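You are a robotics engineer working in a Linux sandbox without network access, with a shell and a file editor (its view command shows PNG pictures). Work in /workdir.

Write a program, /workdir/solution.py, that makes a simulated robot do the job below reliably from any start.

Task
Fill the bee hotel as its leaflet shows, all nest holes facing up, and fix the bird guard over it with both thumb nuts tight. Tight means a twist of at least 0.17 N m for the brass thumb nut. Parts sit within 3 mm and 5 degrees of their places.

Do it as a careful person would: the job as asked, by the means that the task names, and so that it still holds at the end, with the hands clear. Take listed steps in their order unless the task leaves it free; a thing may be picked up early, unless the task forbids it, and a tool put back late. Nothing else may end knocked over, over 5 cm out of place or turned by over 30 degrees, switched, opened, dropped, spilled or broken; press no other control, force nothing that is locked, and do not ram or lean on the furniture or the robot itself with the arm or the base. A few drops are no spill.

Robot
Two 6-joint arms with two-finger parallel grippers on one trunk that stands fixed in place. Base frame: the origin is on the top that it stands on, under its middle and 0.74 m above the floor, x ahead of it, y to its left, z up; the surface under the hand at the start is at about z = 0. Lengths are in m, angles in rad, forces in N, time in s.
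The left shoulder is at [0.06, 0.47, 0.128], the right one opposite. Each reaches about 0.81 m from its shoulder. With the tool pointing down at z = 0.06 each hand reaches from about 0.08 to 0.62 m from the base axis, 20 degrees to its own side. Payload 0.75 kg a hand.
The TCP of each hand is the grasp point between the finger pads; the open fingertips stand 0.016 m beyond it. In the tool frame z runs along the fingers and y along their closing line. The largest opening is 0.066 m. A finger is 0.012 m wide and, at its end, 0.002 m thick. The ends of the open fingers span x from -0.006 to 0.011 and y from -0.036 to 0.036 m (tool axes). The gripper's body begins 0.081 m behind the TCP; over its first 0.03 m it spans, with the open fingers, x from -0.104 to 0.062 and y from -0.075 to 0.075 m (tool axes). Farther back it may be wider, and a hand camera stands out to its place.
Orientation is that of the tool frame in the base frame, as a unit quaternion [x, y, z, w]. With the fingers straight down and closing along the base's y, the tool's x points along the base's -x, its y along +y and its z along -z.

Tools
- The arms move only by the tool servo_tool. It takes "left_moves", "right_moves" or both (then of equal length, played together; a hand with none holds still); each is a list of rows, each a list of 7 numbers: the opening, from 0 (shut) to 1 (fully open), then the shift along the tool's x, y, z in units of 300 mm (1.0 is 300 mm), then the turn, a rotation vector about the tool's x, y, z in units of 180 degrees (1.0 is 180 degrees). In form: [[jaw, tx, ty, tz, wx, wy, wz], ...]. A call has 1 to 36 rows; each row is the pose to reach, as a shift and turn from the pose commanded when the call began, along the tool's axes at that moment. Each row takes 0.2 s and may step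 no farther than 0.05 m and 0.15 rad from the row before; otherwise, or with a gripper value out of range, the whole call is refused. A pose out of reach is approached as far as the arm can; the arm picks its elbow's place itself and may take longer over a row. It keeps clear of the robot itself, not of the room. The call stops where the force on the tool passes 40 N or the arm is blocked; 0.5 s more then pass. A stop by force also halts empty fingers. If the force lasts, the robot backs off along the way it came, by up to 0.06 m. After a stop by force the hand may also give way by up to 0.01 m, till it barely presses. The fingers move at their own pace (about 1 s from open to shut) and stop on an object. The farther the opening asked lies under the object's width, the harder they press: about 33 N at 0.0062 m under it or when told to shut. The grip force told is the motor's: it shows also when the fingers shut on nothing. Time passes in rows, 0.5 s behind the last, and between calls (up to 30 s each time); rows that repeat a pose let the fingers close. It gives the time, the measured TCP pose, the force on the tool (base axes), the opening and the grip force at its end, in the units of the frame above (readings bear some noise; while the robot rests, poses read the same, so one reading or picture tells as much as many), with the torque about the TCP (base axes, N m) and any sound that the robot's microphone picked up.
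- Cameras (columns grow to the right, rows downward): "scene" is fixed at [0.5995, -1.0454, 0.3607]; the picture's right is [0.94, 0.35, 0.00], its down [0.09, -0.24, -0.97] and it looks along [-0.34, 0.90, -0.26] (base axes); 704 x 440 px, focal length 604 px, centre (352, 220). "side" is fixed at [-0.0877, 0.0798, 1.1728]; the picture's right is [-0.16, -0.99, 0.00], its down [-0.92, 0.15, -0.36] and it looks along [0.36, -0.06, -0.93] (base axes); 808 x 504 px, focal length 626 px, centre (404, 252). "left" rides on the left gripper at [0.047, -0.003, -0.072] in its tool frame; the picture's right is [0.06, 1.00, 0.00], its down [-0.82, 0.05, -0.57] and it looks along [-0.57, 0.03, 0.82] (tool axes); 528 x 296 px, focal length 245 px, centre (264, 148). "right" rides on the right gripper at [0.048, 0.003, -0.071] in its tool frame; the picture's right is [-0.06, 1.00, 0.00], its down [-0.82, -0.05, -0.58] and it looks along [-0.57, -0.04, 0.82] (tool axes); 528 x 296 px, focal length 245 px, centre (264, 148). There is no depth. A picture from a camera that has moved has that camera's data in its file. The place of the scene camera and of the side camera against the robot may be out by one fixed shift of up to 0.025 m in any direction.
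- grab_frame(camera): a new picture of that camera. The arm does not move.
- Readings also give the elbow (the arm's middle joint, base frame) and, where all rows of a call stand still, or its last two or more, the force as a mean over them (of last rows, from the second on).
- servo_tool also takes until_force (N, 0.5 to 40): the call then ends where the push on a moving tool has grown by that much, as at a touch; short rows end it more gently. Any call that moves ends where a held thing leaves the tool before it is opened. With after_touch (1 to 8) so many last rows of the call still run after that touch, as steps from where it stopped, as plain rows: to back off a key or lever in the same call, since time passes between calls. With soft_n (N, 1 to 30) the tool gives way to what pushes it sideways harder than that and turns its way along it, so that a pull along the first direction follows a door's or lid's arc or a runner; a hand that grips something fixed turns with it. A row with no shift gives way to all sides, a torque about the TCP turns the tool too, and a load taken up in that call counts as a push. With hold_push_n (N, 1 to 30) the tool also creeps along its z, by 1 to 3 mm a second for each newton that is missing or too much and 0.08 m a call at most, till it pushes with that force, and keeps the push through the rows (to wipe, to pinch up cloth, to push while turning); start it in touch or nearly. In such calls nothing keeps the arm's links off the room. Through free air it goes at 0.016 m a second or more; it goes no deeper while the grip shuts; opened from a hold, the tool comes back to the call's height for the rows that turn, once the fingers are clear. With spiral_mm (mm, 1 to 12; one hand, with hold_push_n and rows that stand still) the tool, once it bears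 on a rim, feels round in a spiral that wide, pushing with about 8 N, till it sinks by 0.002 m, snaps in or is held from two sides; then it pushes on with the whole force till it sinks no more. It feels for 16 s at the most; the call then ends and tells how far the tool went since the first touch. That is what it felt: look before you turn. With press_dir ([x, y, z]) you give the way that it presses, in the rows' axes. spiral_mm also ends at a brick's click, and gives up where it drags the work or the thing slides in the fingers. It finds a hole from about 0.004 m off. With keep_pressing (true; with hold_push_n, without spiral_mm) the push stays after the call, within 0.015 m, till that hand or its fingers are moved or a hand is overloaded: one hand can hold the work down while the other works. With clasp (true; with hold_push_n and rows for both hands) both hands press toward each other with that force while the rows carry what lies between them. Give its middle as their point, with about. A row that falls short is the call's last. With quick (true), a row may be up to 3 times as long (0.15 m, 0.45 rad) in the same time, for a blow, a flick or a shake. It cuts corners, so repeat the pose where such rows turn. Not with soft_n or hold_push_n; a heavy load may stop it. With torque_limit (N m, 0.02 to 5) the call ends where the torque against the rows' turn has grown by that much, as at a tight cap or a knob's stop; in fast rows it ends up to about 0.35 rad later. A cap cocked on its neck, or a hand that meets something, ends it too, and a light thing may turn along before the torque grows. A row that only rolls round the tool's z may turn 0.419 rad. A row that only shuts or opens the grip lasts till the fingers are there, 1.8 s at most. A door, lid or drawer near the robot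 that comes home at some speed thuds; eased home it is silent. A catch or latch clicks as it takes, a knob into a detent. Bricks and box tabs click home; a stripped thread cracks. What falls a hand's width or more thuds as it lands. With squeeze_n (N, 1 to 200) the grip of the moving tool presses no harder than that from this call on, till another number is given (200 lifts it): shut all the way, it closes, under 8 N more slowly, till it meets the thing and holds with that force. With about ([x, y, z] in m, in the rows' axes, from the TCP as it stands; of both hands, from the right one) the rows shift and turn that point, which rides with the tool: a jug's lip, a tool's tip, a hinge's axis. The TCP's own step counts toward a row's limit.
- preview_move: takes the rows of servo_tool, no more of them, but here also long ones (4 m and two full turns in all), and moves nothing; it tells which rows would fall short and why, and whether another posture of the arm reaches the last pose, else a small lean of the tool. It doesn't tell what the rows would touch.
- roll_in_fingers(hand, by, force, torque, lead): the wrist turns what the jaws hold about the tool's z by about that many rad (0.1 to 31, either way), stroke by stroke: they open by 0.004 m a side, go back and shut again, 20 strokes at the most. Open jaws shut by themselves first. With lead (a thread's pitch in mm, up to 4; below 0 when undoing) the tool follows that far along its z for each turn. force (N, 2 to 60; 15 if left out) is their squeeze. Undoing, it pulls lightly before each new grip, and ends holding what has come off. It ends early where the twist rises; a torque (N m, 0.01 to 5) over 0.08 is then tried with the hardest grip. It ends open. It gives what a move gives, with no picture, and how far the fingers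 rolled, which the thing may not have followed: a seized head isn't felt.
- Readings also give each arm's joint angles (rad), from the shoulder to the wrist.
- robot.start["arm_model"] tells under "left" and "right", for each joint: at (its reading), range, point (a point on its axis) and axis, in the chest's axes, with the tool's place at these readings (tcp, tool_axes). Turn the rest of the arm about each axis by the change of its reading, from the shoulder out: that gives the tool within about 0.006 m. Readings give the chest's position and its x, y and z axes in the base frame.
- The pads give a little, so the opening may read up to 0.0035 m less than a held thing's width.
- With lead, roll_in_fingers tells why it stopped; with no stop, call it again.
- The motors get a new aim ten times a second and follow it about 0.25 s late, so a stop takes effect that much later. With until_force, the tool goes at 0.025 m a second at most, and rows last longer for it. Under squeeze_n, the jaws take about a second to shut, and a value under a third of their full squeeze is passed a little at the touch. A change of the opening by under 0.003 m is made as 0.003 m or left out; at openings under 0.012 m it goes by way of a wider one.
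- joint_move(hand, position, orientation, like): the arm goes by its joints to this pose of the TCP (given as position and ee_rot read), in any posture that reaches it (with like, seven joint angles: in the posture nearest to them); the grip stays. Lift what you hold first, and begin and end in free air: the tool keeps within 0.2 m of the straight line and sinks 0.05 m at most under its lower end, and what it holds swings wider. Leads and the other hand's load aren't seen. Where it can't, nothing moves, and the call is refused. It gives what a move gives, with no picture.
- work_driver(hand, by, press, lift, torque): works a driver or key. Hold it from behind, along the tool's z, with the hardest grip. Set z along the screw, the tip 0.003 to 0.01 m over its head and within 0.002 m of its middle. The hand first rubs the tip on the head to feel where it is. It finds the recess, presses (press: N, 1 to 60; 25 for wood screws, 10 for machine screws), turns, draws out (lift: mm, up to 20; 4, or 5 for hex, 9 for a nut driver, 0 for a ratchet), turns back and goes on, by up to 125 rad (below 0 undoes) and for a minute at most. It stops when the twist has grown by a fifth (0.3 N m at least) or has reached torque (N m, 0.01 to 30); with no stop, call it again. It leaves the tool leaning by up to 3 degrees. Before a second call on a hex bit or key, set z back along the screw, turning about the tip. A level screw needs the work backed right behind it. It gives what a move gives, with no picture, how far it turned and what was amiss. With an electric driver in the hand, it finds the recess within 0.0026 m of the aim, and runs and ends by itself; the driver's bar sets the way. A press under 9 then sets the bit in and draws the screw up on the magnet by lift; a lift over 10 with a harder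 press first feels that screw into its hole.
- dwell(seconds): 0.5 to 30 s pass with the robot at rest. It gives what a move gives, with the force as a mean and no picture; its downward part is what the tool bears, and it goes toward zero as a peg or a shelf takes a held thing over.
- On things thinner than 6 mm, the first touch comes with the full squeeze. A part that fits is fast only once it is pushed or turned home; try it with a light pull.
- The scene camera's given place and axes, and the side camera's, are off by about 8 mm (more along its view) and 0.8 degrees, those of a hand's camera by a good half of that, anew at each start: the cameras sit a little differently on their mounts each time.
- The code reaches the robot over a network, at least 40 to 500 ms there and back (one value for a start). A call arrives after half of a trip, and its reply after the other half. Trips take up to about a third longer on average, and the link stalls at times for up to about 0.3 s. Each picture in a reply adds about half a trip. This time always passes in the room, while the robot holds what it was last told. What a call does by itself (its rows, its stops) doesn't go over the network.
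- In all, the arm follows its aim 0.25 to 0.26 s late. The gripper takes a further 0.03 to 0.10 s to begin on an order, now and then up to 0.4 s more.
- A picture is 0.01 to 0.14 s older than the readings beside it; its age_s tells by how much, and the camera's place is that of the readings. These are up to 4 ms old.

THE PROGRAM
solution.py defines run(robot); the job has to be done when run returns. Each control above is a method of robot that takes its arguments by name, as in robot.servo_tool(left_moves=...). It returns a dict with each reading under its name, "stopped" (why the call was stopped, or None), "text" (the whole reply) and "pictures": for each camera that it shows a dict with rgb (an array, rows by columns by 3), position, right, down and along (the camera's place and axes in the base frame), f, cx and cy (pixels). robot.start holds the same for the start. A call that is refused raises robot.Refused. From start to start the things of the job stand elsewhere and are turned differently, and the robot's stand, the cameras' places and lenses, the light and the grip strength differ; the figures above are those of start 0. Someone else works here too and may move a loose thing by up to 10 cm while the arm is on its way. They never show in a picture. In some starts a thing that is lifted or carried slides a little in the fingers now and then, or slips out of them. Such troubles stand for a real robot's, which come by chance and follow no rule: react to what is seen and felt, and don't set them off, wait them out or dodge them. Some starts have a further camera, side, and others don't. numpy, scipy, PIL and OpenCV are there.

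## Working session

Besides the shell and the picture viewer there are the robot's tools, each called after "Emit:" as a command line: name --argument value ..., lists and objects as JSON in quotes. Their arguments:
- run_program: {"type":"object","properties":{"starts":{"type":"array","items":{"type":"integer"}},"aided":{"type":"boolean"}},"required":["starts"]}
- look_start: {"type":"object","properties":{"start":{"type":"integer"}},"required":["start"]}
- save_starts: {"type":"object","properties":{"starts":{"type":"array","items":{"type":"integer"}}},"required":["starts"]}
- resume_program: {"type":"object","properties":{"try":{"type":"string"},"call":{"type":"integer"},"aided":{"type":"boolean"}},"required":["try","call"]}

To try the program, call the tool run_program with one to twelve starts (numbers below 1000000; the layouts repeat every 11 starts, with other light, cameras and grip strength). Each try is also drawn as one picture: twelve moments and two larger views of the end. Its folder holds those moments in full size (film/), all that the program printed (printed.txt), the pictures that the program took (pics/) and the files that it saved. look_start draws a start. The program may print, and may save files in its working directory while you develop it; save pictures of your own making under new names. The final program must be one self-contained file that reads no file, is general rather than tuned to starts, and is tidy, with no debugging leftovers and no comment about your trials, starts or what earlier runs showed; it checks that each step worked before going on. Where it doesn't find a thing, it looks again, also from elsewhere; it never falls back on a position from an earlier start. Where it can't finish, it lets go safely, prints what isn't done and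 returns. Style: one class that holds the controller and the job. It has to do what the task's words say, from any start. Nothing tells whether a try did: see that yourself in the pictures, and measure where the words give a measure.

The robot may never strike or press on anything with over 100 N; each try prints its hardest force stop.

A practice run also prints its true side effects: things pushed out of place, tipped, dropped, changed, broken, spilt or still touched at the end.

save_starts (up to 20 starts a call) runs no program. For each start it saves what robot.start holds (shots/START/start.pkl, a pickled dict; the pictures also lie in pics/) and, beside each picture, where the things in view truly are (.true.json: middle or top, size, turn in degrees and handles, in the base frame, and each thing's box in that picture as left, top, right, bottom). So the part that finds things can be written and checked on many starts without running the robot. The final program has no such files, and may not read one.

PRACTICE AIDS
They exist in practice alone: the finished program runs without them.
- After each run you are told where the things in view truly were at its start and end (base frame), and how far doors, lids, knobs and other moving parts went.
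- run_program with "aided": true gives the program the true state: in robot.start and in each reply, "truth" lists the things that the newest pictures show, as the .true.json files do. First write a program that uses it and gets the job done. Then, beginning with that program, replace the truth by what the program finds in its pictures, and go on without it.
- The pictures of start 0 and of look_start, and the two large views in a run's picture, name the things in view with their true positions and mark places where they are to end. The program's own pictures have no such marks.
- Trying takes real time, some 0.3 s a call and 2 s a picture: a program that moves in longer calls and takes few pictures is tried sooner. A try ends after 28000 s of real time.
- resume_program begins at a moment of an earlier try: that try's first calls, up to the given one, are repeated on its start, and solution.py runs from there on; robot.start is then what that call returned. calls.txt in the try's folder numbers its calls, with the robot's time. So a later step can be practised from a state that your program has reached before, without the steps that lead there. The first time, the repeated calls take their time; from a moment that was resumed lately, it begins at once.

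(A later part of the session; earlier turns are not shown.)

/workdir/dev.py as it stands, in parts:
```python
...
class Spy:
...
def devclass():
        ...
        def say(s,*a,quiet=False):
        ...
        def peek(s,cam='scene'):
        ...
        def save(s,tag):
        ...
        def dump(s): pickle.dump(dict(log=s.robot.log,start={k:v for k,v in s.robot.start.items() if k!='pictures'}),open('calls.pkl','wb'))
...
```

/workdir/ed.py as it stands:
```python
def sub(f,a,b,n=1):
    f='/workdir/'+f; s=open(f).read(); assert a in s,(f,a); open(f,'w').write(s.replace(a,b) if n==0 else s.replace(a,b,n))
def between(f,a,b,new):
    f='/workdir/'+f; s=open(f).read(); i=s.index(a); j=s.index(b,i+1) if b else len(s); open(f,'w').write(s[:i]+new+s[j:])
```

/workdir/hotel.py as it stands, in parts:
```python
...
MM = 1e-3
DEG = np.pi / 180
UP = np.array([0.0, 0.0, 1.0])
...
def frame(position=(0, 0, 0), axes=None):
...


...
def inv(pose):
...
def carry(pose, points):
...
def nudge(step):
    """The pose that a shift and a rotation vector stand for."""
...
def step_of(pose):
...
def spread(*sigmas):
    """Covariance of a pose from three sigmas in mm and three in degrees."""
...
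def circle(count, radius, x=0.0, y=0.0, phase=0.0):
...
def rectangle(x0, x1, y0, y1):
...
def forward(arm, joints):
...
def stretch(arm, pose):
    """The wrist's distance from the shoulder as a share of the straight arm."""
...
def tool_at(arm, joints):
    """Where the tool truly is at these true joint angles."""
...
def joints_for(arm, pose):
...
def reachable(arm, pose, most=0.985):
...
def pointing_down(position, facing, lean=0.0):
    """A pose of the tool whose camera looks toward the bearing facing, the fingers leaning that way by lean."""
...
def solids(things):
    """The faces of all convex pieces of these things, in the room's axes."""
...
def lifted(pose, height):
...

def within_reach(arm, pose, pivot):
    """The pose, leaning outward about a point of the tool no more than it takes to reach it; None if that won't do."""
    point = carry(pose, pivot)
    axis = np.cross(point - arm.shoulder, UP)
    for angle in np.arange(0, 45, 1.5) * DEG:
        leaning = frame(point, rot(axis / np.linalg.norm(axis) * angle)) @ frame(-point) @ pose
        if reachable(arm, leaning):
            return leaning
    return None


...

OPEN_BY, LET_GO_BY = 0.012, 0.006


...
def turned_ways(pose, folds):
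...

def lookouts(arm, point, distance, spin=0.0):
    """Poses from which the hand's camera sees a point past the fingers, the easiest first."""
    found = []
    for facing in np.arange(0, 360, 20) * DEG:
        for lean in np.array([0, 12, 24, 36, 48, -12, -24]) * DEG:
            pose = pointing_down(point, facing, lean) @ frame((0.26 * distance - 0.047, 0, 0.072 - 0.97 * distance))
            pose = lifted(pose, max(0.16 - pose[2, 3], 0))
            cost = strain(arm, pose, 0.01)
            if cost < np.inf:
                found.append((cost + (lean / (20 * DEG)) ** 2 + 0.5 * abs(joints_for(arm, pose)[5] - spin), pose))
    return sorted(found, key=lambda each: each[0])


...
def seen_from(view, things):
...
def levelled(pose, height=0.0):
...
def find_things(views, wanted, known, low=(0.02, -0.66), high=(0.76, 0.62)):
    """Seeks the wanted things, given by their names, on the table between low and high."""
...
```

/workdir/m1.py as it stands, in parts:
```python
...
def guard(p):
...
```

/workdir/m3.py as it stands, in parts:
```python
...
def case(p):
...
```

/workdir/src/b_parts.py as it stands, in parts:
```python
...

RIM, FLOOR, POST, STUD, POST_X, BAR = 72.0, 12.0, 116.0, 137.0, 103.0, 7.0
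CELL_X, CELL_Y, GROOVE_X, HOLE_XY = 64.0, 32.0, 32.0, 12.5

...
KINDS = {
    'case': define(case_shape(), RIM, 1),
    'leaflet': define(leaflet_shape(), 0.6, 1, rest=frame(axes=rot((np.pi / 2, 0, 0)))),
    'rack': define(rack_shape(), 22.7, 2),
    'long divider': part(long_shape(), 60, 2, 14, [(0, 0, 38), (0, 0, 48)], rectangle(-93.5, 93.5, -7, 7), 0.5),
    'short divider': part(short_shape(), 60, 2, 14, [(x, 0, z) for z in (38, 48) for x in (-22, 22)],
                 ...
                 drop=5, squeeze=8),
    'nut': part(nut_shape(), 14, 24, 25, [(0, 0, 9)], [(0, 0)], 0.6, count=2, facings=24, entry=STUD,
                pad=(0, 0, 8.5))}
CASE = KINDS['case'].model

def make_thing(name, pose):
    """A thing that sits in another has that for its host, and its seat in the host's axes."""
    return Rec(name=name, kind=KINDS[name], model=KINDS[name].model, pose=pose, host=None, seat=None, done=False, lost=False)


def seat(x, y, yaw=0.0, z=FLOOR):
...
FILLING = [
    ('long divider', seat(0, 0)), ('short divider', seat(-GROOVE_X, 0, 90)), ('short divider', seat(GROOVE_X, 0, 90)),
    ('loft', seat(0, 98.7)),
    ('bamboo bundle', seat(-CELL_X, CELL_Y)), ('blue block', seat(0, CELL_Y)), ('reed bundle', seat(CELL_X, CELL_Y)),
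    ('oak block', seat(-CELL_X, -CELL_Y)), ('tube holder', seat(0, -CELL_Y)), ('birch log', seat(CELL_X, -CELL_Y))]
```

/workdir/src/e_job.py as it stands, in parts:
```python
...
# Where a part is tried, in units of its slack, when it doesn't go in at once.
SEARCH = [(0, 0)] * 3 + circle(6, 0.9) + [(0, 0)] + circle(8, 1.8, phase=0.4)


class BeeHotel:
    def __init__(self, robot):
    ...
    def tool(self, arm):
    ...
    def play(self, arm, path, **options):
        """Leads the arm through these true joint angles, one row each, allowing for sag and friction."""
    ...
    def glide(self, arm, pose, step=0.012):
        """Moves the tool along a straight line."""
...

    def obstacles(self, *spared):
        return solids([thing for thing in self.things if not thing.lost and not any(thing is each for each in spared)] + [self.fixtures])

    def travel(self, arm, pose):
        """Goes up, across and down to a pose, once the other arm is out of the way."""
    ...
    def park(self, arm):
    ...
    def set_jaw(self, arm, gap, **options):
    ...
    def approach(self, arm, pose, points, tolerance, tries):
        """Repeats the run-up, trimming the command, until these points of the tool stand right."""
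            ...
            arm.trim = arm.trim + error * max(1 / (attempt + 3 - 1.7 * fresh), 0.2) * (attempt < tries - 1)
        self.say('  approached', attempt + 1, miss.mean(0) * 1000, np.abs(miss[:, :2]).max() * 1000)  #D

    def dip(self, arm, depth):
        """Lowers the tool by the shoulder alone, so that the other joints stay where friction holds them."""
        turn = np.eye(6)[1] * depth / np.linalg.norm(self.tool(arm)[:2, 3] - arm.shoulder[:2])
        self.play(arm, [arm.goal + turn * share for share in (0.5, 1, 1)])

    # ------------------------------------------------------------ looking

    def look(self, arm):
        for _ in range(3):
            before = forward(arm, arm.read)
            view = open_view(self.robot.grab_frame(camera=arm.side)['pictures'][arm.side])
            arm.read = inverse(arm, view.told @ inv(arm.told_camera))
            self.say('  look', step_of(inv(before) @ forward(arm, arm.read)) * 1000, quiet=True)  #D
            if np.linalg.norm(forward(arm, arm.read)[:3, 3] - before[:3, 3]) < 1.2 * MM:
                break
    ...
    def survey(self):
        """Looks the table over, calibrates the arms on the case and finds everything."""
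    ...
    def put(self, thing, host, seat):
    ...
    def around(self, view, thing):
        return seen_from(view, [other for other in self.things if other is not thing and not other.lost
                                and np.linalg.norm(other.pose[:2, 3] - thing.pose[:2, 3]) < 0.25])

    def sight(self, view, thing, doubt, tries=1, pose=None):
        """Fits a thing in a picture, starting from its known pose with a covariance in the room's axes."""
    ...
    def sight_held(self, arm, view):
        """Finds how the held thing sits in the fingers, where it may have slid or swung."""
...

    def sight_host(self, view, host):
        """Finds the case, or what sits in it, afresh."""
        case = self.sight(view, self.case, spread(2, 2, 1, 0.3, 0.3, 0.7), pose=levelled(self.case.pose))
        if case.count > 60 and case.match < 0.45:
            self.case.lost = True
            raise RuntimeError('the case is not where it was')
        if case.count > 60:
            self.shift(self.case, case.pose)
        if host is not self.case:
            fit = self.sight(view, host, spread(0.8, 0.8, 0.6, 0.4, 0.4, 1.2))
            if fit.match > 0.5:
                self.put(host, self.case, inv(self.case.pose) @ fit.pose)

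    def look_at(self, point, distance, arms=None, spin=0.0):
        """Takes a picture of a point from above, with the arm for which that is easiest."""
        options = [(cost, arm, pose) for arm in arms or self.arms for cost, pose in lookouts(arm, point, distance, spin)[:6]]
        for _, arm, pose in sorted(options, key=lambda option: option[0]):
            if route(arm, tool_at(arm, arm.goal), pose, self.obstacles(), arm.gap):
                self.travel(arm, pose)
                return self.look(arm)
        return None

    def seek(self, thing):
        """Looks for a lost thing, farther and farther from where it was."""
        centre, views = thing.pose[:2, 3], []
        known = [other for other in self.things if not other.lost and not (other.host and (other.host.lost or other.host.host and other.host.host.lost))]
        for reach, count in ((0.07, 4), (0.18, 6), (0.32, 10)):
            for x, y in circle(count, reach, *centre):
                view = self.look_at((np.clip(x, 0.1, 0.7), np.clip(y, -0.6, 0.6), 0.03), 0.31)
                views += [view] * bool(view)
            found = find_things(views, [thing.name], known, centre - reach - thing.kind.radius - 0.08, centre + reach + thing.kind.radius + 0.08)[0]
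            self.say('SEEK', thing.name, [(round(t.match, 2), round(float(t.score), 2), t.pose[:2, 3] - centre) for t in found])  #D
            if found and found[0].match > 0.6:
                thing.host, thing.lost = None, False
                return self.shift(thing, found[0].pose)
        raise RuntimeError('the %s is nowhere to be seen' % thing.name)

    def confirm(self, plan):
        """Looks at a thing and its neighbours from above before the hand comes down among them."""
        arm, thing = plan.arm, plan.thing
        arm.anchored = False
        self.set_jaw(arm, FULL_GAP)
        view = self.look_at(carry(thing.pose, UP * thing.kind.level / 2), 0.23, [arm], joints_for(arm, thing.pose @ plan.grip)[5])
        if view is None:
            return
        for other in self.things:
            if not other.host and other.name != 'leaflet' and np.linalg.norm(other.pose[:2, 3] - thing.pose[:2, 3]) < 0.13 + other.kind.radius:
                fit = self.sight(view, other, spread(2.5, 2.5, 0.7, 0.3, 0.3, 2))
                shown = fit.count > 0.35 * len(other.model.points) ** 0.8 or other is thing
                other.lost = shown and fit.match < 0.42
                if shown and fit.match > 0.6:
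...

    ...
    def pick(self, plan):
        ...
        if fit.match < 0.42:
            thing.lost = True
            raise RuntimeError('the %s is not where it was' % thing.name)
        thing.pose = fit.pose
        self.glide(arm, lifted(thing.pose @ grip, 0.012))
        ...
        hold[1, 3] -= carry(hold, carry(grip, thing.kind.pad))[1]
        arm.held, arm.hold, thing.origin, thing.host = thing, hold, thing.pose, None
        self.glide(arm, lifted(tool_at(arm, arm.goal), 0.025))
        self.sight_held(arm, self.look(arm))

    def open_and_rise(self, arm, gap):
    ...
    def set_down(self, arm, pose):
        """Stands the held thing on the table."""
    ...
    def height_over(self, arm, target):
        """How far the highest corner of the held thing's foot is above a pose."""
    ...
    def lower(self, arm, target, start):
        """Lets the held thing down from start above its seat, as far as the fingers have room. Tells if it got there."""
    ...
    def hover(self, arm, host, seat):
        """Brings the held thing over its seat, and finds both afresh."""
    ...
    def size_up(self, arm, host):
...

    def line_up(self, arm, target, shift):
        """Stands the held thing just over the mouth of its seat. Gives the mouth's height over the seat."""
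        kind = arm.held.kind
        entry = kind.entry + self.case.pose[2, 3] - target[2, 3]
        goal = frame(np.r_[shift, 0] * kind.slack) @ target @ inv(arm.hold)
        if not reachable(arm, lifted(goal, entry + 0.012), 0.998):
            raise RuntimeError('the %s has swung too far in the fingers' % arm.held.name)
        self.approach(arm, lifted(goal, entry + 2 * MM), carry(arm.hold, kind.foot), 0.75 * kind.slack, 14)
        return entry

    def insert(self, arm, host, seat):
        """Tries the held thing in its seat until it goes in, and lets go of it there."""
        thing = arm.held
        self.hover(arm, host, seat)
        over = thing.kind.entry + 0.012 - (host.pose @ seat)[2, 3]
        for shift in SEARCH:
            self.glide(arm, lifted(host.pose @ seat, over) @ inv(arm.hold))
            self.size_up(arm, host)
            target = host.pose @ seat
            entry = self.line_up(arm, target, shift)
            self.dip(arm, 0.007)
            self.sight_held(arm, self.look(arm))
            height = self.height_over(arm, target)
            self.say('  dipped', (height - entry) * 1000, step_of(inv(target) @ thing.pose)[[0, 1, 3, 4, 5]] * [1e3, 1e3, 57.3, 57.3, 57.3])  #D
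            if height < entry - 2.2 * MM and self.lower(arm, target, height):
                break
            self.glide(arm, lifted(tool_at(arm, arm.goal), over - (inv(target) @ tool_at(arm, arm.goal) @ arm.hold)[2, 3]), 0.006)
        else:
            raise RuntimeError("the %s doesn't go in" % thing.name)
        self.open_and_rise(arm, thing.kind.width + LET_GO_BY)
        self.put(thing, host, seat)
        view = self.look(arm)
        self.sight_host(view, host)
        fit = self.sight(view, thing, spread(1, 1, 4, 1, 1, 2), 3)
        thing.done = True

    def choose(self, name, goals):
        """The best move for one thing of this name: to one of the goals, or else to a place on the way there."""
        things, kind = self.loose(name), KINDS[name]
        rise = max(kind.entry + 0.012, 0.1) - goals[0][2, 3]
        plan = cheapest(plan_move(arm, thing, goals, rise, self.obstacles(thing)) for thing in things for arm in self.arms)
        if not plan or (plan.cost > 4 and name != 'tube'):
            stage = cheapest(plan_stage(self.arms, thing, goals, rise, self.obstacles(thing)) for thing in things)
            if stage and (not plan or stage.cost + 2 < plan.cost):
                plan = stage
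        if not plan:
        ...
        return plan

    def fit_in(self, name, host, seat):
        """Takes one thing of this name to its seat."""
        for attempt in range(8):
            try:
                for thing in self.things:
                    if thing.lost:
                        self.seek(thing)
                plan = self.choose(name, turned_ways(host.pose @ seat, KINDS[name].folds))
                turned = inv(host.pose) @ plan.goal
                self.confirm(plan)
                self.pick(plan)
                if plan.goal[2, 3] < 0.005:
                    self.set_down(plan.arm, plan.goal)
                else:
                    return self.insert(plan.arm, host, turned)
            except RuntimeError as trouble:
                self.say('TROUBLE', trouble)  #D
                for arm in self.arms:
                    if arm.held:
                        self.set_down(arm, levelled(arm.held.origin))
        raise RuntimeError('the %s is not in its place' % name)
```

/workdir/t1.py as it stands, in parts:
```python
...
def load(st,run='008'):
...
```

```bash
cd /workdir && cp -r src old/src_015 && python - <<'E'
from ed import *
sub('src/b_parts.py',"RIM, FLOOR, POST, STUD, POST_X, BAR = 72.0, 12.0, 116.0, 137.0, 103.0, 7.0",
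"RIM, FLOOR, POST, STUD, POST_X, BAR = 72.0, 12.0, 116.0, 137.0, 103.0, 7.0\nCLAMP, THREAD = 122.0, 127.7  # a nut's height when it is tight, and where its thread takes")
sub('src/b_parts.py',"entry=STUD,\n                pad=(0, 0, 8.5))}","entry=STUD, pad=(2.5, 0, 10.5))}")
sub('src/b_parts.py',"def make_thing(name, pose):","def make_thing(name, pose):")
sub('src/b_parts.py',"host=None, seat=None, done=False, lost=False)","host=None, seat=None, origin=None,\n               done=False, lost=False)")
sub('src/c_arm.py',"def within_reach(arm, pose, pivot):","def within_reach(arm, pose, pivot, most=0.985):")
sub('src/c_arm.py',"        if reachable(arm, leaning):","        if reachable(arm, leaning, most):")
sub('src/c_arm.py',"def lookouts(arm, point, distance, spin=0.0):",'''def turning_pose(arm, nut):
    """The pose, as upright as the arm's reach allows, in which the fingers turn a nut; None if it is too far."""
    point = carry(nut.pose, UP * 11 * MM)
    pose = pointing_down(point + UP * 0.025, np.arctan2(*(point - arm.shoulder)[1::-1])) @ frame(-NUT_PAD)
    pose = within_reach(arm, pose, NUT_PAD, 0.98)
    return None if pose is None else lifted(pose, -0.025)


def lookouts(arm, point, distance, spin=0.0):''')
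sub('src/c_arm.py',"OPEN_BY, LET_GO_BY = 0.012, 0.006","OPEN_BY, LET_GO_BY = 0.012, 0.006\nNUT_PAD = np.array([0, 0, 10 * MM])")
f='src/e_job.py'
sub(f,"SEARCH = [(0, 0)] * 3 + circle(6, 0.9) + [(0, 0)] + circle(8, 1.8, phase=0.4)\n","SEARCH = [(0, 0)] * 3 + circle(6, 0.9) + [(0, 0)] + circle(8, 1.8, phase=0.4)\n# The twist on a nut in N m: what is aimed at, and the least that counts as tight.\nFULL_TWIST, LEAST_TWIST = 0.28, 0.195\n")
sub(f,"    # ------------------------------------------------------------ looking\n",'''    def turn_wrist(self, arm, spin, **options):
        """Turns the last joint alone to this angle. Gives the reply with the twist that opposes the tool."""
        turns = np.linspace(arm.goal[5], spin, int(abs(spin - arm.goal[5]) / 0.14) + 2)[1:]
        reply = self.play(arm, [np.r_[arm.goal[:5], turn] for turn in turns], **options)
        return dict(reply, twist=-forward(arm, arm.read)[:3, 2] @ reply[arm.side + '_ft_torque'])

    def steady(self, arm, pose, gain):
        """Aims all joints but the last at a pose from the middle of their friction, trimming off some of the miss."""
        arm.goal = np.r_[joints_for(arm, pose)[:5], arm.goal[5]]
        arm.drag[:5] = 0
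        arm.trim = arm.trim + gain * np.r_[(arm.goal - arm.read - arm.offsets)[:5], 0]

    # ------------------------------------------------------------ looking
''')
between(f,"    def sight_host(self, view, host):","    def look_at(",'''    def sight_host(self, view, host):
        """Finds afresh what a part goes into, and first what that sits in."""
        if host.host:
            self.sight_host(view, host.host)
            fit = self.sight(view, host, spread(0.8, 0.8, 0.6, 0.4, 0.4, 1.2))
            if fit.match > 0.5:
                self.put(host, host.host, inv(host.host.pose) @ fit.pose)
            return
        fit = self.sight(view, host, spread(2, 2, 1, 0.3, 0.3, 0.7), pose=levelled(host.pose))
        if fit.count > 60 and fit.match < 0.45:
            host.lost = True
            raise RuntimeError('the %s is not where it was' % host.name)
        if fit.count > 60:
            self.shift(host, fit.pose)

''')
between(f,"    def seek(self, thing):","    def confirm(",'''    def sight_again(self, thing, pose):
        """Takes two new pictures of a place. Gives the thing's pose if both show it there, or else None."""
        fits = []
        for spin in (-1.2, 1.2):
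            view = self.look_at(carry(pose, UP * thing.kind.level), 0.2, spin=spin)
            if view:
                fits.append(self.sight(view, thing, spread(2.5, 2.5, 3, 1.5, 1.5, 3), 3, pose))
        if not fits or min(fit.match for fit in fits) < 0.5:
            return None
        return pose @ nudge(np.mean([step_of(inv(pose) @ fit.pose) for fit in fits], 0))

    def seek(self, thing):
        """Looks for a lost thing where it came from, then farther and farther from where it was."""
        origin, thing.origin = thing.origin, None
        if origin and origin.host and self.sight_again(thing, origin.host.pose @ origin.seat) is not None:
            thing.lost = False
            return self.put(thing, origin.host, origin.seat)
        centre, views = thing.pose[:2, 3], []
        for reach, count in ((0.07, 4), (0.18, 6), (0.32, 10)):
            for x, y in circle(count, reach, *centre):
                view = self.look_at((np.clip(x, 0.1, 0.7), np.clip(y, -0.6, 0.6), 0.03), 0.31)
                views += [view] * bool(view)
            span = reach + thing.kind.radius + 0.08
            found = find_things(views, [thing.name], self.known(), centre - span, centre + span)[0]
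            self.say('SEEK', thing.name, [(round(t.match, 2), round(float(t.score), 2), t.pose[:2, 3] - centre) for t in found])  #D
            if found and found[0].match > 0.6:
                thing.host, thing.lost = None, False
                return self.shift(thing, found[0].pose)
        self.peek()  #D
        raise RuntimeError('the %s is nowhere to be seen' % thing.name)

''')
sub(f,'''    def obstacles(self, *spared):
        return solids([thing for thing in self.things if not thing.lost and not any(thing is each for each in spared)] + [self.fixtures])
''','''    def known(self, *spared):
        """The things whose places are known."""
        def placed(thing):
            return not thing.lost and (not thing.host or placed(thing.host))
        return [thing for thing in self.things if placed(thing) and not any(thing is each for each in spared)]

    def obstacles(self, *spared):
        return solids(self.known(*spared) + [self.fixtures])
''')
sub(f,'''        return seen_from(view, [other for other in self.things if other is not thing and not other.lost
                                and np.linalg.norm(other.pose[:2, 3] - thing.pose[:2, 3]) < 0.25])''',
'''        return seen_from(view, [other for other in self.known(thing)
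                                if np.linalg.norm(other.pose[:2, 3] - thing.pose[:2, 3]) < 0.25])''')
sub(f,'''            thing.lost = True
            raise RuntimeError('the %s is not where it was' % thing.name)
        thing.pose = fit.pose''','''            (thing.host or thing).lost = True
            raise RuntimeError('the %s is not where it was' % thing.name)
        thing.pose = fit.pose''')
sub(f,"        arm.held, arm.hold, thing.origin, thing.host = thing, hold, thing.pose, None\n",
"        thing.origin = Rec(pose=thing.pose, host=thing.host, seat=thing.seat)\n        arm.held, arm.hold, thing.host = thing, hold, None\n")
sub(f,'''    def line_up(self, arm, target, shift):
        """Stands the held thing just over the mouth of its seat. Gives the mouth's height over the seat."""
        kind = arm.held.kind
        entry = kind.entry + self.case.pose[2, 3] - target[2, 3]
''','''    def line_up(self, arm, target, entry, shift):
        """Stands the held thing just over the mouth of its seat, which lies entry above the seat."""
        kind = arm.held.kind
''')
sub(f,"0.75 * kind.slack, 14)\n        return entry\n","0.75 * kind.slack, 14)\n")
between(f,"    def insert(self, arm, host, seat):","    def choose(",'''    def insert(self, arm, host, seat):
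        """Tries the held thing in its seat until it goes in, lets go of it there and checks how it sits."""
        thing = arm.held
        self.hover(arm, host, seat)
        entry = min(thing.kind.entry, host.kind.height + host.pose[2, 3]) - (host.pose @ seat)[2, 3]
        for shift in SEARCH:
            self.glide(arm, lifted(host.pose @ seat, entry + 0.012) @ inv(arm.hold))
            self.size_up(arm, host)
            target = host.pose @ seat
            self.line_up(arm, target, entry, shift)
            self.dip(arm, 0.007)
            self.sight_held(arm, self.look(arm))
            height = self.height_over(arm, target)
            self.say('  dipped', (height - entry) * 1000, step_of(inv(target) @ thing.pose)[[0, 1, 3, 4, 5]] * [1e3, 1e3, 57.3, 57.3, 57.3])  #D
            if height < entry - 2.2 * MM and self.lower(arm, target, height):
                break
            now = tool_at(arm, arm.goal)
            self.glide(arm, lifted(now, entry + 0.012 - (inv(target) @ now @ arm.hold)[2, 3]), 0.006)
        else:
            raise RuntimeError("the %s doesn't go in" % thing.name)
        self.put(thing, host, seat)
        self.open_and_rise(arm, thing.kind.width + LET_GO_BY)
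        view = self.look(arm)
        self.sight_host(view, host)
        fit = self.sight(view, thing, spread(1, 1, 4, 1, 1, 2), 3)
        self.say('NOTE', 'seat %.2f %.1f' % (fit.match, (fit.pose - thing.pose)[2, 3] * 1000)) if fit.match < 0.5 or abs((fit.pose - thing.pose)[2, 3]) > 0.003 else 0  #D

    def put_back(self, arm):
        origin = arm.held.origin
        if origin.host:
            self.insert(arm, origin.host, origin.seat)
        else:
            self.set_down(arm, levelled(origin.pose))

''')
between(f,"    def fit_in(self, name, host, seat):",None,'''    def fit_in(self, name, host, seat):
        """Takes one thing of this name to its seat, or to a place on the way. Tells if it has arrived."""
        plan = self.choose(name, turned_ways(host.pose @ seat, KINDS[name].folds))
        turned = inv(host.pose) @ plan.goal
        self.confirm(plan)
        self.pick(plan)
        if plan.goal[2, 3] < 0.005:
            self.set_down(plan.arm, plan.goal)
            return False
        self.insert(plan.arm, host, turned)
        plan.thing.done = True
        return True

    # ------------------------------------------------------------ the nuts

    def sight_nut(self, arm, nut):
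        """Finds the case afresh, and gives the nut's height over the guard."""
        view = self.look(arm)
        self.sight_host(view, self.case)
        fit = self.sight(view, nut, spread(0.7, 0.7, 2, 1, 1, 1), 3)
        if fit.match > 0.55:
            self.put(nut, self.case, lifted(nut.seat, (fit.pose - nut.pose)[2, 3]))
        self.say('  nut', nut.seat[2, 3] * 1000 - CLAMP, carry(inv(nut.pose) @ self.tool(arm), NUT_PAD) * 1000, arm.trim * 1000)  #D
        return nut.seat[2, 3] - CLAMP * MM

    def take_nut(self, arm, nut, spin, squeeze):
        """Opens the fingers, turns the wrist back to this angle and grips the nut anew."""
        self.set_jaw(arm, nut.kind.width + 0.01)
        for turn in ((arm.goal[5] + spin) / 2, spin):
            self.steady(arm, turning_pose(arm, nut), 0.25)
            self.turn_wrist(arm, turn)
        self.set_jaw(arm, 0, squeeze_n=squeeze)
        if abs(arm.gap - nut.kind.width) > 4 * MM:
            raise RuntimeError('the grip on the nut failed')

    def tighten(self, arm, nut, idle):
        """Turns on in small steps with the hardest grip. Gives the twist reached, beyond what turning idly takes."""
        self.take_nut(arm, nut, -0.25, 200)
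        twists = []
        while len(twists) < 14 and not (len(twists) > 2 and np.mean(twists[-3:]) > FULL_TWIST):
            twists.append(self.turn_wrist(arm, arm.goal[5] + 0.035)['twist'] - idle)
        self.say('NOTE', 'twist %.2f n %d idle %.2f' % (np.convolve(twists, np.ones(3) / 3, 'valid').max(), len(twists), idle))  #D
        self.say('  twists', np.array(twists))  #D
        return np.convolve(twists, np.ones(3) / 3, 'valid').max()

    def screw(self, stud):
        """Runs the nut on a stud down by strokes of the wrist, and tightens it. Tells if it is tight."""
        nut = min((thing for thing in self.things if thing.name == 'nut' and thing.done),
                  key=lambda thing: np.linalg.norm(thing.seat[:2, 3] - stud[:2, 3]))
        poses = [(arm, turning_pose(arm, nut)) for arm in self.arms]
        options = [(pose[2, 2] + 0.01 * stretch(arm, pose), arm, pose) for arm, pose in poses if pose is not None]
        if not options:
            raise RuntimeError('no arm reaches the nut')
        _, arm, pose = min(options, key=lambda option: option[0])
        lean = np.linalg.norm(pose[:2, 2])
        swing = 2.7 if lean < 0.09 else np.arcsin(0.09 / lean)
        self.say('STEP screw', arm.side, 'lean %.0f' % (lean / DEG), swing)  #D
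        self.set_jaw(arm, nut.kind.width + 0.01)
        self.travel(arm, lifted(pose, 0.025))
        self.sight_nut(arm, nut)
        self.glide(arm, lifted(turning_pose(arm, nut), 0.012))
        self.approach(arm, turning_pose(arm, nut), NUT_PAD[None], MM, 4)
        idle, tight = [0.05], False
        for _ in range(int(25 / swing) + 2):
            self.take_nut(arm, nut, -swing, 16)
            reply = self.turn_wrist(arm, swing, torque_limit=0.1)
            height = self.sight_nut(arm, nut)
            if not reply['stopped'] and height > 0.3 * MM:
                idle.append(reply['twist'])
            elif self.tighten(arm, nut, np.median(idle)) > LEAST_TWIST:
                tight = self.sight_nut(arm, nut) < 2.2 * MM
                if tight:
                    break
                self.turn_wrist(arm, -swing)
        self.open_and_rise(arm, nut.kind.width + 0.01)
        return tight

    # ------------------------------------------------------------ the whole job

    def clear_up(self):
        """Puts back what a hand still holds, and finds what has been lost."""
        for thing in self.things:
            if thing.lost:
                self.seek(thing)
        for arm in self.arms:
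            if arm.held:
                self.put_back(arm)

    def persist(self, step, *arguments):
        """Repeats a step until it has worked."""
        reason = 'it did not work'
        for _ in range(8):
            try:
                self.clear_up()
                if step(*arguments):
                    return
            except (RuntimeError, self.robot.Refused) as trouble:
                reason = trouble
                self.say('TROUBLE', trouble)  #D
                self.peek()  #D
                if 'nowhere' in str(trouble): break  #D
        raise RuntimeError(reason)

    def steps(self):
        """The leaflet's steps in their order: what each achieves, the method that does it and its arguments."""
        holder = next(thing for thing in self.things if thing.name == 'tube holder')
        steps = [(name + ' in the case', self.fit_in, name, self.case, place) for name, place in FILLING]
        steps += [('tube in the holder', self.fit_in, 'tube', holder, seat(x, y, 0, 16))
                  for x, y in rectangle(-HOLE_XY, HOLE_XY, -HOLE_XY, HOLE_XY)]
        steps.append(('guard on the posts', self.fit_in, 'guard', self.case, seat(0, 0, 0, POST)))
        for stud in (seat(-POST_X, 0, 0, THREAD), seat(POST_X, 0, 0, THREAD)):
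            steps += [('nut on its stud', self.fit_in, 'nut', self.case, stud), ('nut tight', self.screw, stud)]
        return steps

    def work(self, first=None):
        left = [('anything',)]
        try:
            if first is None: self.survey()
            left = self.steps()[first or 0:]
            while left:
                self.save(19 - len(left))  #D
                self.persist(*left[0][1:])
                left.pop(0)
        except (RuntimeError, self.robot.Refused) as trouble:
            print('Not done: %s (%s).' % (', '.join(step[0] for step in left), trouble))
        self.save(20)  #D
        for arm in self.arms:
            self.park(arm)
''')
E
./build.sh && cat > solution.py <<'E'
import sys,traceback
sys.path.insert(0,'/workdir')
from hotel import *
from dev import *
def run(robot):
    Dev,resumed=devclass(); B=resumed(robot,'/workdir/runs/011_start5/state_16.pkl')
    try: B.work(15)
    except Exception: B.say(traceback.format_exc()); print(traceback.format_exc()[-400:])
    B.dump()
E
```

```text
(no output)
```

Emit:
resume_program --try "011_start5" --call 951

```text
start 5: the program ran to its end; ended at 2304 s after 302 calls; force stops 0; side effects: none; picture: runs/016_start5/film.png
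truly, at the start (base frame, m): bee hotel case middle [0.266, 0.047, 0.069], turned 6.0 degrees; long divider middle [0.25, 0.341, 0.03], turned -85.0 degrees; short divider middle [0.407, -0.165, 0.03], turned -122.0 degrees; short divider middle [0.341, -0.319, 0.03], turned -72.0 degrees; drilled oak block middle [0.233, -0.368, 0.04], turned -5.0 degrees; tube holder middle [0.495, -0.132, 0.038], turned 28.0 degrees; drilled birch log middle [0.674, -0.132, 0.04], turned -141.0 degrees; bamboo bundle middle [0.456, 0.103, 0.04], turned 85.0 degrees; drilled blue block middle [0.39, -0.456, 0.04], turned 180.0 degrees; reed bundle middle [0.525, -0.317, 0.04], turned -10.0 degrees; card nest tube middle [0.271, -0.166, 0.047], turned -92.0 degrees; card nest tube middle [0.27, -0.208, 0.047], turned -92.0 degrees; card nest tube middle [0.269, -0.25, 0.047], turned -92.0 degrees; card nest tube middle [0.268, -0.292, 0.047], turned -92.0 degrees; lacewing loft middle [0.325, 0.296, 0.042], turned -95.0 degrees; bird guard middle [0.445, 0.309, 0.01], turned -91.0 degrees
truly, at the end (base frame, m): bee hotel case middle [0.267, 0.032, 0.069], turned 1.0 degrees; long divider middle [0.268, -0.006, 0.042], turned -179.0 degrees; short divider middle [0.235, -0.007, 0.042], turned -89.0 degrees; short divider middle [0.3, -0.005, 0.042], turned -89.0 degrees; drilled oak block middle [0.204, -0.041, 0.052], turned 1.0 degrees; tube holder middle [0.267, -0.037, 0.05], turned 91.0 degrees; drilled birch log middle [0.331, -0.036, 0.052], turned -56.0 degrees; bamboo bundle middle [0.203, 0.024, 0.052], turned 60.0 degrees; drilled blue block middle [0.268, 0.025, 0.052], turned -89.0 degrees; reed bundle middle [0.331, 0.027, 0.052], turned 0.0 degrees; card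 nest tube middle [0.279, -0.05, 0.07], turned -90.0 degrees; card nest tube middle [0.255, -0.05, 0.07], turned -87.0 degrees; card nest tube middle [0.255, -0.025, 0.07], turned -72.0 degrees; card nest tube middle [0.279, -0.024, 0.07], turned -73.0 degrees; lacewing loft middle [0.265, 0.1, 0.054], turned 1.0 degrees; bird guard middle [0.267, -0.006, 0.126], turned -179.0 degrees
```

```bash
cd /workdir; python lg.py 016_start5; grep -E ' nut [-0-9]|twists|Trace|Error|TROUBLE|dipped|bottom|STOPPED' runs/016_start5/log.txt | cut -c1-200
```

```text
016_start5 951:nutR0. 981:screR0 {twist 0.31 n 10 idle 0.07} 1079:nutL20. 1107:screL3 [1202 the grip on the nut failed] 1203:screL1 [1206 the case is not where it was] <case [(np.float32(0.73), 0.54, array([-0. , -0.02]))]> 1219:screR3! {twist 0.29 n 13 idle 0.05}
976 1721   dipped -5.20 [-0.08  0.06  0.17  0.95 -0.02]
978 1723   bottom -1.50 1.43
985 1734   nut 5.60 [-0.6   1.04 40.24] [0. 0. 0. 0. 0. 0.]
996 1758   nut 5.13 [ 0.97  0.42 12.46] [ 0.22 -2.06 -5.62  0.7   6.18  0.02]
1007 1785   nut 4.48 [ 0.34  0.18 11.33] [ 0.25 -4.63 -1.47  0.39  2.09  0.02]
1018 1811   nut 3.70 [ 0.5   0.23 11.05] [ 0.21 -5.89  0.21  0.57  0.42  0.02]
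1029 1838   nut 3.07 [-0.47 -0.13 11.35] [ 0.34 -7.26  1.76  0.26 -1.02  0.02]
1040 1865   nut 1.99 [-0.19 -0.01 11.79] [ 0.48 -7.91  3.55  0.43 -1.16  0.02]
1051 1892   nut 1.32 [-0.81 -0.27 11.03] [ 0.56 -8.08  4.77  0.62 -2.22  0.02]
1062 1919   nut 0.04 [ 0.34  0.16 11.46] [ 0.87 -8.75  5.84  0.56 -3.63  0.02]
1076 1937   twists [0.06 0.1  0.09 0.15 0.19 0.2  0.22 0.28 0.29 0.35]
1077 1937   nut -0.29 [-1.45  0.33 10.26] [ 0.76 -8.79  5.91  0.72 -2.91  0.02]
1102 1984   dipped -5.01 [-0.24 -0.15  0.49 -0.78  0.41]
1104 1986   bottom -1.50 0.91
1110 1994   nut 6.20 [ 0.51 -0.27 39.14] [0. 0. 0. 0. 0. 0.]
1121 2017   nut 8.00 [ 0.49 -0.4   5.84] [ 0.65 -3.5  -6.23 -0.9   6.18 -0.  ]
1132 2044   nut 5.50 [ 0.19 -0.49 17.69] [  0.08  -3.71 -10.01  -1.31   7.37  -0.  ]
1143 2069   nut 4.60 [ 0.12 -0.65 16.26] [ -0.44   6.48 -14.4   -1.18  12.1   -0.  ]
1154 2097   nut 3.86 [-0.06 -0.55 12.42] [ -0.94   8.76 -10.02  -0.81   7.97  -0.  ]
1165 2124   nut 2.94 [ 0.03 -0.46  9.29] [-0.99  7.39 -5.11 -0.44  4.21 -0.  ]
1176 2150   nut 1.85 [ 0.09 -0.53  9.23] [-1.2   6.59 -5.29 -0.07  3.98 -0.  ]
1187 2176   nut 0.94 [-0.21 -0.83 10.3 ] [-1.49  6.49 -6.62  0.29  3.94 -0.  ]
1198 2202   nut -0.03 [-0.07 -0.61  9.06] [-1.71  4.65 -5.71 -0.09  2.66 -0.  ]
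1202 2211 TROUBLE the grip on the nut failed
1206 2215 TROUBLE the case is not where it was
1222 2256   nut 0.01 [ 1.88 -1.52 29.58] [0. 0. 0. 0. 0. 0.]
1230 2276 STOPPED stopped in row 4 (right hand): the torque grew by the amount asked; the commanded pose is now the measured one
1231 2276   nut 0.08 [-11.77  -4.73  12.53] [0. 0. 0. 0. 0. 0.]
1248 2294   twists [0.28 0.24 0.19 0.18 0.18 0.14 0.08 0.11 0.1  0.13 0.21 0.28 0.38]
1249 2294   nut -0.10 [ 2.61 -1.97 10.49] [ 1.96 -1.75  2.94  0.98 -9.79  0.  ]
```

```bash
cd /workdir && cat > cl.py <<'E'
"""call readings: python cl.py RUN a b"""
import sys,pickle,numpy as np
np.set_printoptions(linewidth=200,suppress=True,precision=1)
d=pickle.load(open(f'runs/{sys.argv[1]}/calls.pkl','rb')); a,b=int(sys.argv[2]),int(sys.argv[3]); side='left'
for n,name,kw,r in d['log']:
    if a<=n<=b and name!='grab_frame':
        side='left' if ('left_moves' in kw or kw.get('hand')=='left') else 'right'
        rows=kw.get(side+'_moves',[[0]*7]); l=np.array(rows[-1])
        print(n,'%.0f'%r['t'],side[0],len(rows),'d',(l[1:4]*300),(l[4:]*180),'pos',np.array(r[side+'_position'])*1e3,'spin %.2f gap %.1f g %.0f'%(r[side+'_joint angles'][6],r[side+'_finger_gap']*1e3,r[side+'_grasp_force']),'F',np.array(r[side+'_wrist_force']),'Tz',r[side+'_ft_torque'][2],(r['stopped'] or '')[:60],*[l for l in r['text'].split('\n') if 'sound' in l or 'heard' in l])
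E
python cl.py 016_start5 1186 1248; grep -E '^(1187|1198|1206|1222|1231|1249) ' runs/016_start5/log.txt | cut -c1-150; python sv.py 016_start5 1187 1198 1222 1231 -s 1.2
```

```text
1186 2176 l 9 d [0. 0. 0.] [ 0.  -0.  71.4] pos [369.3  17.6 143. ] spin -2.70 gap 23.4 g 16 F [ 2.9 -3.1 -0.5] Tz 0.04 
1188 2177 l 1 d [0. 0. 0.] [0. 0. 0.] pos [368.7  17.7 144.8] spin -2.71 gap 34.3 g 0 F [-11.8  18.9  -8.4] Tz 0.04 
1189 2181 l 12 d [-0.3 -0.2  1.2] [ -0.   -0.  -85.8] pos [368.8  18.2 141. ] spin -1.22 gap 34.3 g 0 F [ 5.7 -8.4  1.7] Tz -0.02 
1190 2183 l 9 d [0. 0. 0.] [ -0.   -0.  -69.6] pos [368.1  18.  140.1] spin -0.01 gap 34.3 g 0 F [ 4.9 -6.8  2.5] Tz 0.0 
1191 2186 l 11 d [-0.1 -0.1 -1. ] [  0.1  -0.1 -85.1] pos [368.1  17.4 139.8] spin 1.48 gap 34.3 g 0 F [ 2.3 -3.1 -1.9] Tz -0.01 
1192 2189 l 9 d [ 0.  0. -0.] [  0.    0.  -69.6] pos [368.4  17.5 140.4] spin 2.69 gap 34.3 g 0 F [ 12.3 -17.2   5.4] Tz -0.02 
1193 2190 l 1 d [0. 0. 0.] [0. 0. 0.] pos [368.7  17.7 140.3] spin 2.70 gap 24.2 g 16 F [ 1.6 -1.2 -0.5] Tz -0.03 
1194 2194 l 11 d [0. 0. 0.] [-0.  -0.  80.1] pos [367.7  17.8 141.2] spin 1.31 gap 23.8 g 15 F [-11.7  16.6  -5.4] Tz 0.1 
1195 2196 l 10 d [0. 0. 0.] [-0.   0.  79.3] pos [368.4  18.6 140.8] spin -0.07 gap 23.8 g 14 F [-12.4  18.   -8.2] Tz 0.06 
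1196 2199 l 10 d [0. 0. 0.] [ 0.   0.  79.3] pos [369.   19.1 141. ] spin -1.46 gap 23.8 g 14 F [-16.3  25.7  -9.3] Tz 0.02 
1197 2202 l 9 d [0. 0. 0.] [ 0.  -0.  71.4] pos [369.2  18.4 140.8] spin -2.71 gap 23.8 g 15 F [  9.7 -12.4   6. ] Tz 0.04 
1199 2203 l 1 d [0. 0. 0.] [0. 0. 0.] pos [368.6  18.  141.4] spin -2.71 gap 34.3 g 0 F [-8.1 12.5 -6.6] Tz 0.01 
1200 2206 l 11 d [-0.5 -0.5  0.6] [ -0.1   0.  -85.3] pos [373.1  21.1 136.2] spin -1.24 gap 33.9 g 0 F [ 1.3  4.5 -5.4] Tz -0.07 
1201 2209 l 11 d [-1.4 -0.6 -1.6] [  0.1  -0.2 -84.4] pos [367.1  19.9 138.1] spin 0.23 gap 34.3 g 0 F [-3.6  7.9 -3.8] Tz -0.11 
1202 2211 l 1 d [0. 0. 0.] [0. 0. 0.] pos [364.   16.1 138.4] spin 0.24 gap 0.0 g 24 F [ 4.8 -7.9  1.3] Tz -0.01 
1204 2212 l 1 d [0. 0. 0.] [0. 0. 0.] pos [367.8  17.9 139.2] spin 0.25 gap 35.1 g 0 F [ 10.1 -13.8   4.3] Tz -0.06 
1205 2215 l 10 d [ -0.3   1.5 -34.7] [-0.1 -1.2 15.1] pos [368.2  17.5 166. ] spin -0.01 gap 35.1 g 0 F [ 18.4 -28.3   8.1] Tz 0.0 
1208 2221 l 21 d [ 437.2  211.9 -124. ] [ -3.8   1.3 -66.1] pos [299.9 509.3 268. ] spin -0.02 gap 35.1 g 0 F [11.4 -0.1  8.8] Tz 0.01 
1209 2226 r 21 d [ 93.2 450.9  13.4] [-11.9 -10.5 -68.8] pos [294.8 -55.3 247.9] spin 0.04 gap 34.7 g 0 F [ -5.9 -10.5  -4.9] Tz 0.01 
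1211 2231 r 18 d [ 370.8 -244.1 -125. ] [11.8 10.8 68.9] pos [ 301.6 -513.1  268.5] spin 0.02 gap 34.7 g 0 F [12.2  0.   4.6] Tz 0.0 
1212 2235 l 20 d [ 120.4 -390.7   18. ] [ 1.5  2.6 69.8] pos [246.9 106.9 257.7] spin 0.04 gap 35.1 g 0 F [-4.8  9.3 -3.7] Tz 0.0 
1214 2238 l 9 d [-26.6 -84.1   2.2] [ 0.1  0.2 20.8] pos [187.5  39.2 256.3] spin -0.13 gap 35.1 g 0 F [-3.   9.1 -3.7] Tz 0.01 
1216 2243 l 16 d [402.3 205.3 -31.3] [ -1.9  -2.6 -80.6] pos [328.3 467.6 274.9] spin -0.02 gap 35.1 g 0 F [11.9 -1.1  8.9] Tz 0.0 
1217 2244 l 3 d [28.2 40.6  6. ] [ -0.3  -0.1 -10.6] pos [300.  509.8 267.3] spin -0.00 gap 35.1 g 0 F [10.1  0.2  7.6] Tz 0.03 
1218 2249 r 20 d [135.3 409.9   2.1] [ -3.7   0.2 -69.6] pos [247.8 -86.3 258.6] spin 0.10 gap 34.7 g 0 F [ -7.3 -14.5  -9. ] Tz 0.05 
1220 2253 r 1 d [0. 0. 0.] [0. 0. 0.] pos [247.8 -85.8 258.9] spin 0.10 gap 34.7 g 0 F [ -4.5 -10.4  -5.9] Tz 0.02 
1221 2256 r 11 d [-129.1  -62.6   99. ] [ 0.3 -2.9  3.3] pos [368.7  -3.5 164.4] spin 0.03 gap 34.7 g 0 F [3.5 5.1 5.6] Tz -0.03 
1223 2258 r 4 d [  1.6  -0.4 -14.5] [-0.1 -2.8  0. ] pos [368.4  -5.2 156.1] spin 0.02 gap 34.7 g 0 F [16.6 26.3  6.8] Tz 0.03 
1224 2260 r 8 d [0.8 0.  9. ] [-0.  0. -0.] pos [367.6  -4.4 146.8] spin 0.03 gap 34.7 g 0 F [15.1 24.1  4.3] Tz -0.03 
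1225 2261 r 1 d [0. 0. 0.] [0. 0. 0.] pos [367.6  -4.6 147. ] spin 0.03 gap 34.7 g 0 F [15.  23.   2.2] Tz -0.08 
1226 2264 r 10 d [ 0.7  1.3 11.4] [ -0.7   1.2 -77.5] pos [367.1  -5.2 144.7] spin -1.32 gap 34.7 g 0 F [ -7.3 -11.5  -7.5] Tz -0.04 
1227 2267 r 10 d [-0.  -0.1 -0.3] [  0.1   0.  -77.3] pos [367.6  -4.8 145.4] spin -2.67 gap 34.7 g 0 F [-3.4 -5.4 -4.2] Tz -0.03 
1228 2268 r 1 d [0. 0. 0.] [0. 0. 0.] pos [367.   -5.8 145.6] spin -2.67 gap 24.2 g 16 F [-15.4 -23.7  -9.5] Tz -0.05 
1229 2274 r 11 d [0. 0. 0.] [ 0.   0.  80.1] pos [371.2  -9.  146.1] spin -1.29 gap 22.6 g 14 F [-4.6 -9.8 -0.6] Tz 0.09 
1230 2276 r 10 d [0. 0. 0.] [ 0.  -0.  79.3] pos [373.1 -11.1 146.7] spin -0.94 gap 16.4 g 16 F [4.6 4.6 3.3] Tz -0.14 stopped in row 4 (right hand): the torque grew by the amount
1232 2278 r 1 d [0. 0. 0.] [0. 0. 0.] pos [371.8 -11.2 146.7] spin -0.95 gap 35.5 g 0 F [ -9.9 -14.7  -6.3] Tz -0.04 
1233 2279 r 3 d [-15.8   0.5   1.6] [ 1.2 -2.6 20.1] pos [365.8   4.8 144. ] spin -0.59 gap 35.5 g 0 F [4.6 8.6 3.3] Tz 0.03 
1234 2280 r 3 d [ 1.  -0.7 -0.5] [ 0.   0.1 20.9] pos [365.    4.2 145.3] spin -0.23 gap 35.5 g 0 F [-3.  -4.9 -1.8] Tz 0.04 
1235 2282 r 1 d [0. 0. 0.] [0. 0. 0.] pos [369.    2.4 145.1] spin -0.22 gap 23.8 g 33 F [8.4 9.9 4.9] Tz -0.01 
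1236 2282 r 1 d [0. 0. 0.] [ 0. -0.  2.] pos [368.9   1.8 145.2] spin -0.21 gap 23.8 g 33 F [-11.7 -21.4  -5.7] Tz 0.35 
1237 2283 r 1 d [-0.  0.  0.] [-0.  0.  2.] pos [369.    1.8 145.2] spin -0.17 gap 23.8 g 33 F [-3.5 -9.2 -0.1] Tz 0.3 
1238 2284 r 1 d [0. 0. 0.] [-0. -0.  2.] pos [369.1   1.9 145.2] spin -0.14 gap 23.8 g 33 F [-4.7 -9.9  0.6] Tz 0.24 
1239 2285 r 1 d [0. 0. 0.] [0. 0. 2.] pos [369.2   1.9 145.3] spin -0.10 gap 23.8 g 33 F [-2.2 -8.9  0. ] Tz 0.23 
1240 2286 r 1 d [0. 0. 0.] [0. 0. 2.] pos [369.3   1.8 145.3] spin -0.07 gap 23.8 g 33 F [-2.9 -8.1  0.1] Tz 0.22 
1241 2287 r 1 d [0. 0. 0.] [-0. -0.  2.] pos [369.4   1.8 145.3] spin -0.02 gap 23.8 g 34 F [ 9.9 11.   4.7] Tz 0.19 
1242 2288 r 1 d [-0. -0.  0.] [0. 0. 2.] pos [369.5   1.7 145.5] spin 0.01 gap 23.8 g 34 F [ 8.6 10.3  4.4] Tz 0.12 
1243 2289 r 1 d [0. 0. 0.] [ 0. -0.  2.] pos [369.6   1.6 145.5] spin 0.05 gap 23.4 g 33 F [1.9 0.2 0.4] Tz 0.15 
1244 2290 r 1 d [0. 0. 0.] [ 0. -0.  2.] pos [369.6   1.6 145.5] spin 0.08 gap 23.4 g 34 F [8.3 9.6 3.9] Tz 0.14 
1245 2291 r 1 d [0. 0. 0.] [-0.  0.  2.] pos [369.7   1.5 145.4] spin 0.11 gap 23.4 g 33 F [8.5 8.9 3.9] Tz 0.17 
1246 2292 r 1 d [0. 0. 0.] [ 0. -0.  2.] pos [369.7   1.4 145.4] spin 0.15 gap 23.4 g 33 F [9.1 9.2 4.7] Tz 0.26 
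1247 2293 r 1 d [0. 0. 0.] [ 0. -0.  2.] pos [369.8   1.4 145.4] spin 0.18 gap 23.4 g 33 F [ 2.2 -1.7 -0.2] Tz 0.33 
1248 2294 r 1 d [ 0. -0.  0.] [0. 0. 2.] pos [369.8   1.3 145.4] spin 0.21 gap 23.4 g 33 F [9.2 9.4 4.5] Tz 0.43 
1187 2176 ~  look [-0.13  0.37 -0.19  2.77 -1.11 -0.48]
1187 2176   sight case match 0.90 n 376 [-0.01  0.1  -0.27  0.02  0.05  0.06]
1187 2176   sight nut match 0.82 n 59 [ 0.41  0.02 -0.92 -0.27  0.31 -0.  ]
1187 2176   nut 0.94 [-0.21 -0.83 10.3 ] [-1.49  6.49 -6.62  0.29  3.94 -0.  ]
1198 2202 ~  look [-0.26  0.54 -0.11  3.07 -1.94  2.47]
1198 2202   sight case match 0.94 n 382 [ 0.07  0.52 -0.39  0.06  0.02  0.13]
1198 2202   sight nut match 0.88 n 61 [ 0.41  0.06 -0.97 -0.24  0.57 -0.  ]
1198 2202   nut -0.03 [-0.07 -0.61  9.06] [-1.71  4.65 -5.71 -0.09  2.66 -0.  ]
1206 2215 ~  look [-0.18  0.28 -0.32  0.62  0.98  0.15]
1206 2215   sight case match 0.43 n 158 [ 1.58 -6.26  0.9   0.1   0.04 -0.45]
1206 2215 TROUBLE the case is not where it was
1222 2256 ~  look [-0.39 -0.01 -0.06  2.03 -3.43  0.45]
1222 2256   sight case match 0.90 n 147 [-0.01 -0.59  0.08  0.09 -0.07 -0.11]
1222 2256   sight nut match 0.92 n 86 [ 0.67 -0.32  0.04  0.58  0.29  0.  ]
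1222 2256   nut 0.01 [ 1.88 -1.52 29.58] [0. 0. 0. 0. 0. 0.]
1231 2276 ~  look [-0.21 -0.43 -0.27  1.67 -1.55  0.86]
1231 2276   sight case match 0.93 n 229 [ 0.85  3.31 -0.15  0.07  0.02  1.27]
1231 2276   sight nut match 0.98 n 42 [ 0.29 -0.09  0.07  0.17  0.32  0.  ]
1231 2276   nut 0.08 [-11.77  -4.73  12.53] [0. 0. 0. 0. 0. 0.]
1249 2294 ~  look [-0.32  0.1  -0.23  1.21 -1.86  4.97]
1249 2294   sight case match 0.91 n 162 [-0.21 -0.89  0.36  0.26  0.01 -0.17]
1249 2294   sight nut match 0.88 n 60 [ 0.82 -0.26 -0.18  0.55  0.45 -0.  ]
1249 2294   nut -0.10 [ 2.61 -1.97 10.49] [ 1.96 -1.75  2.94  0.98 -9.79  0.  ]
```

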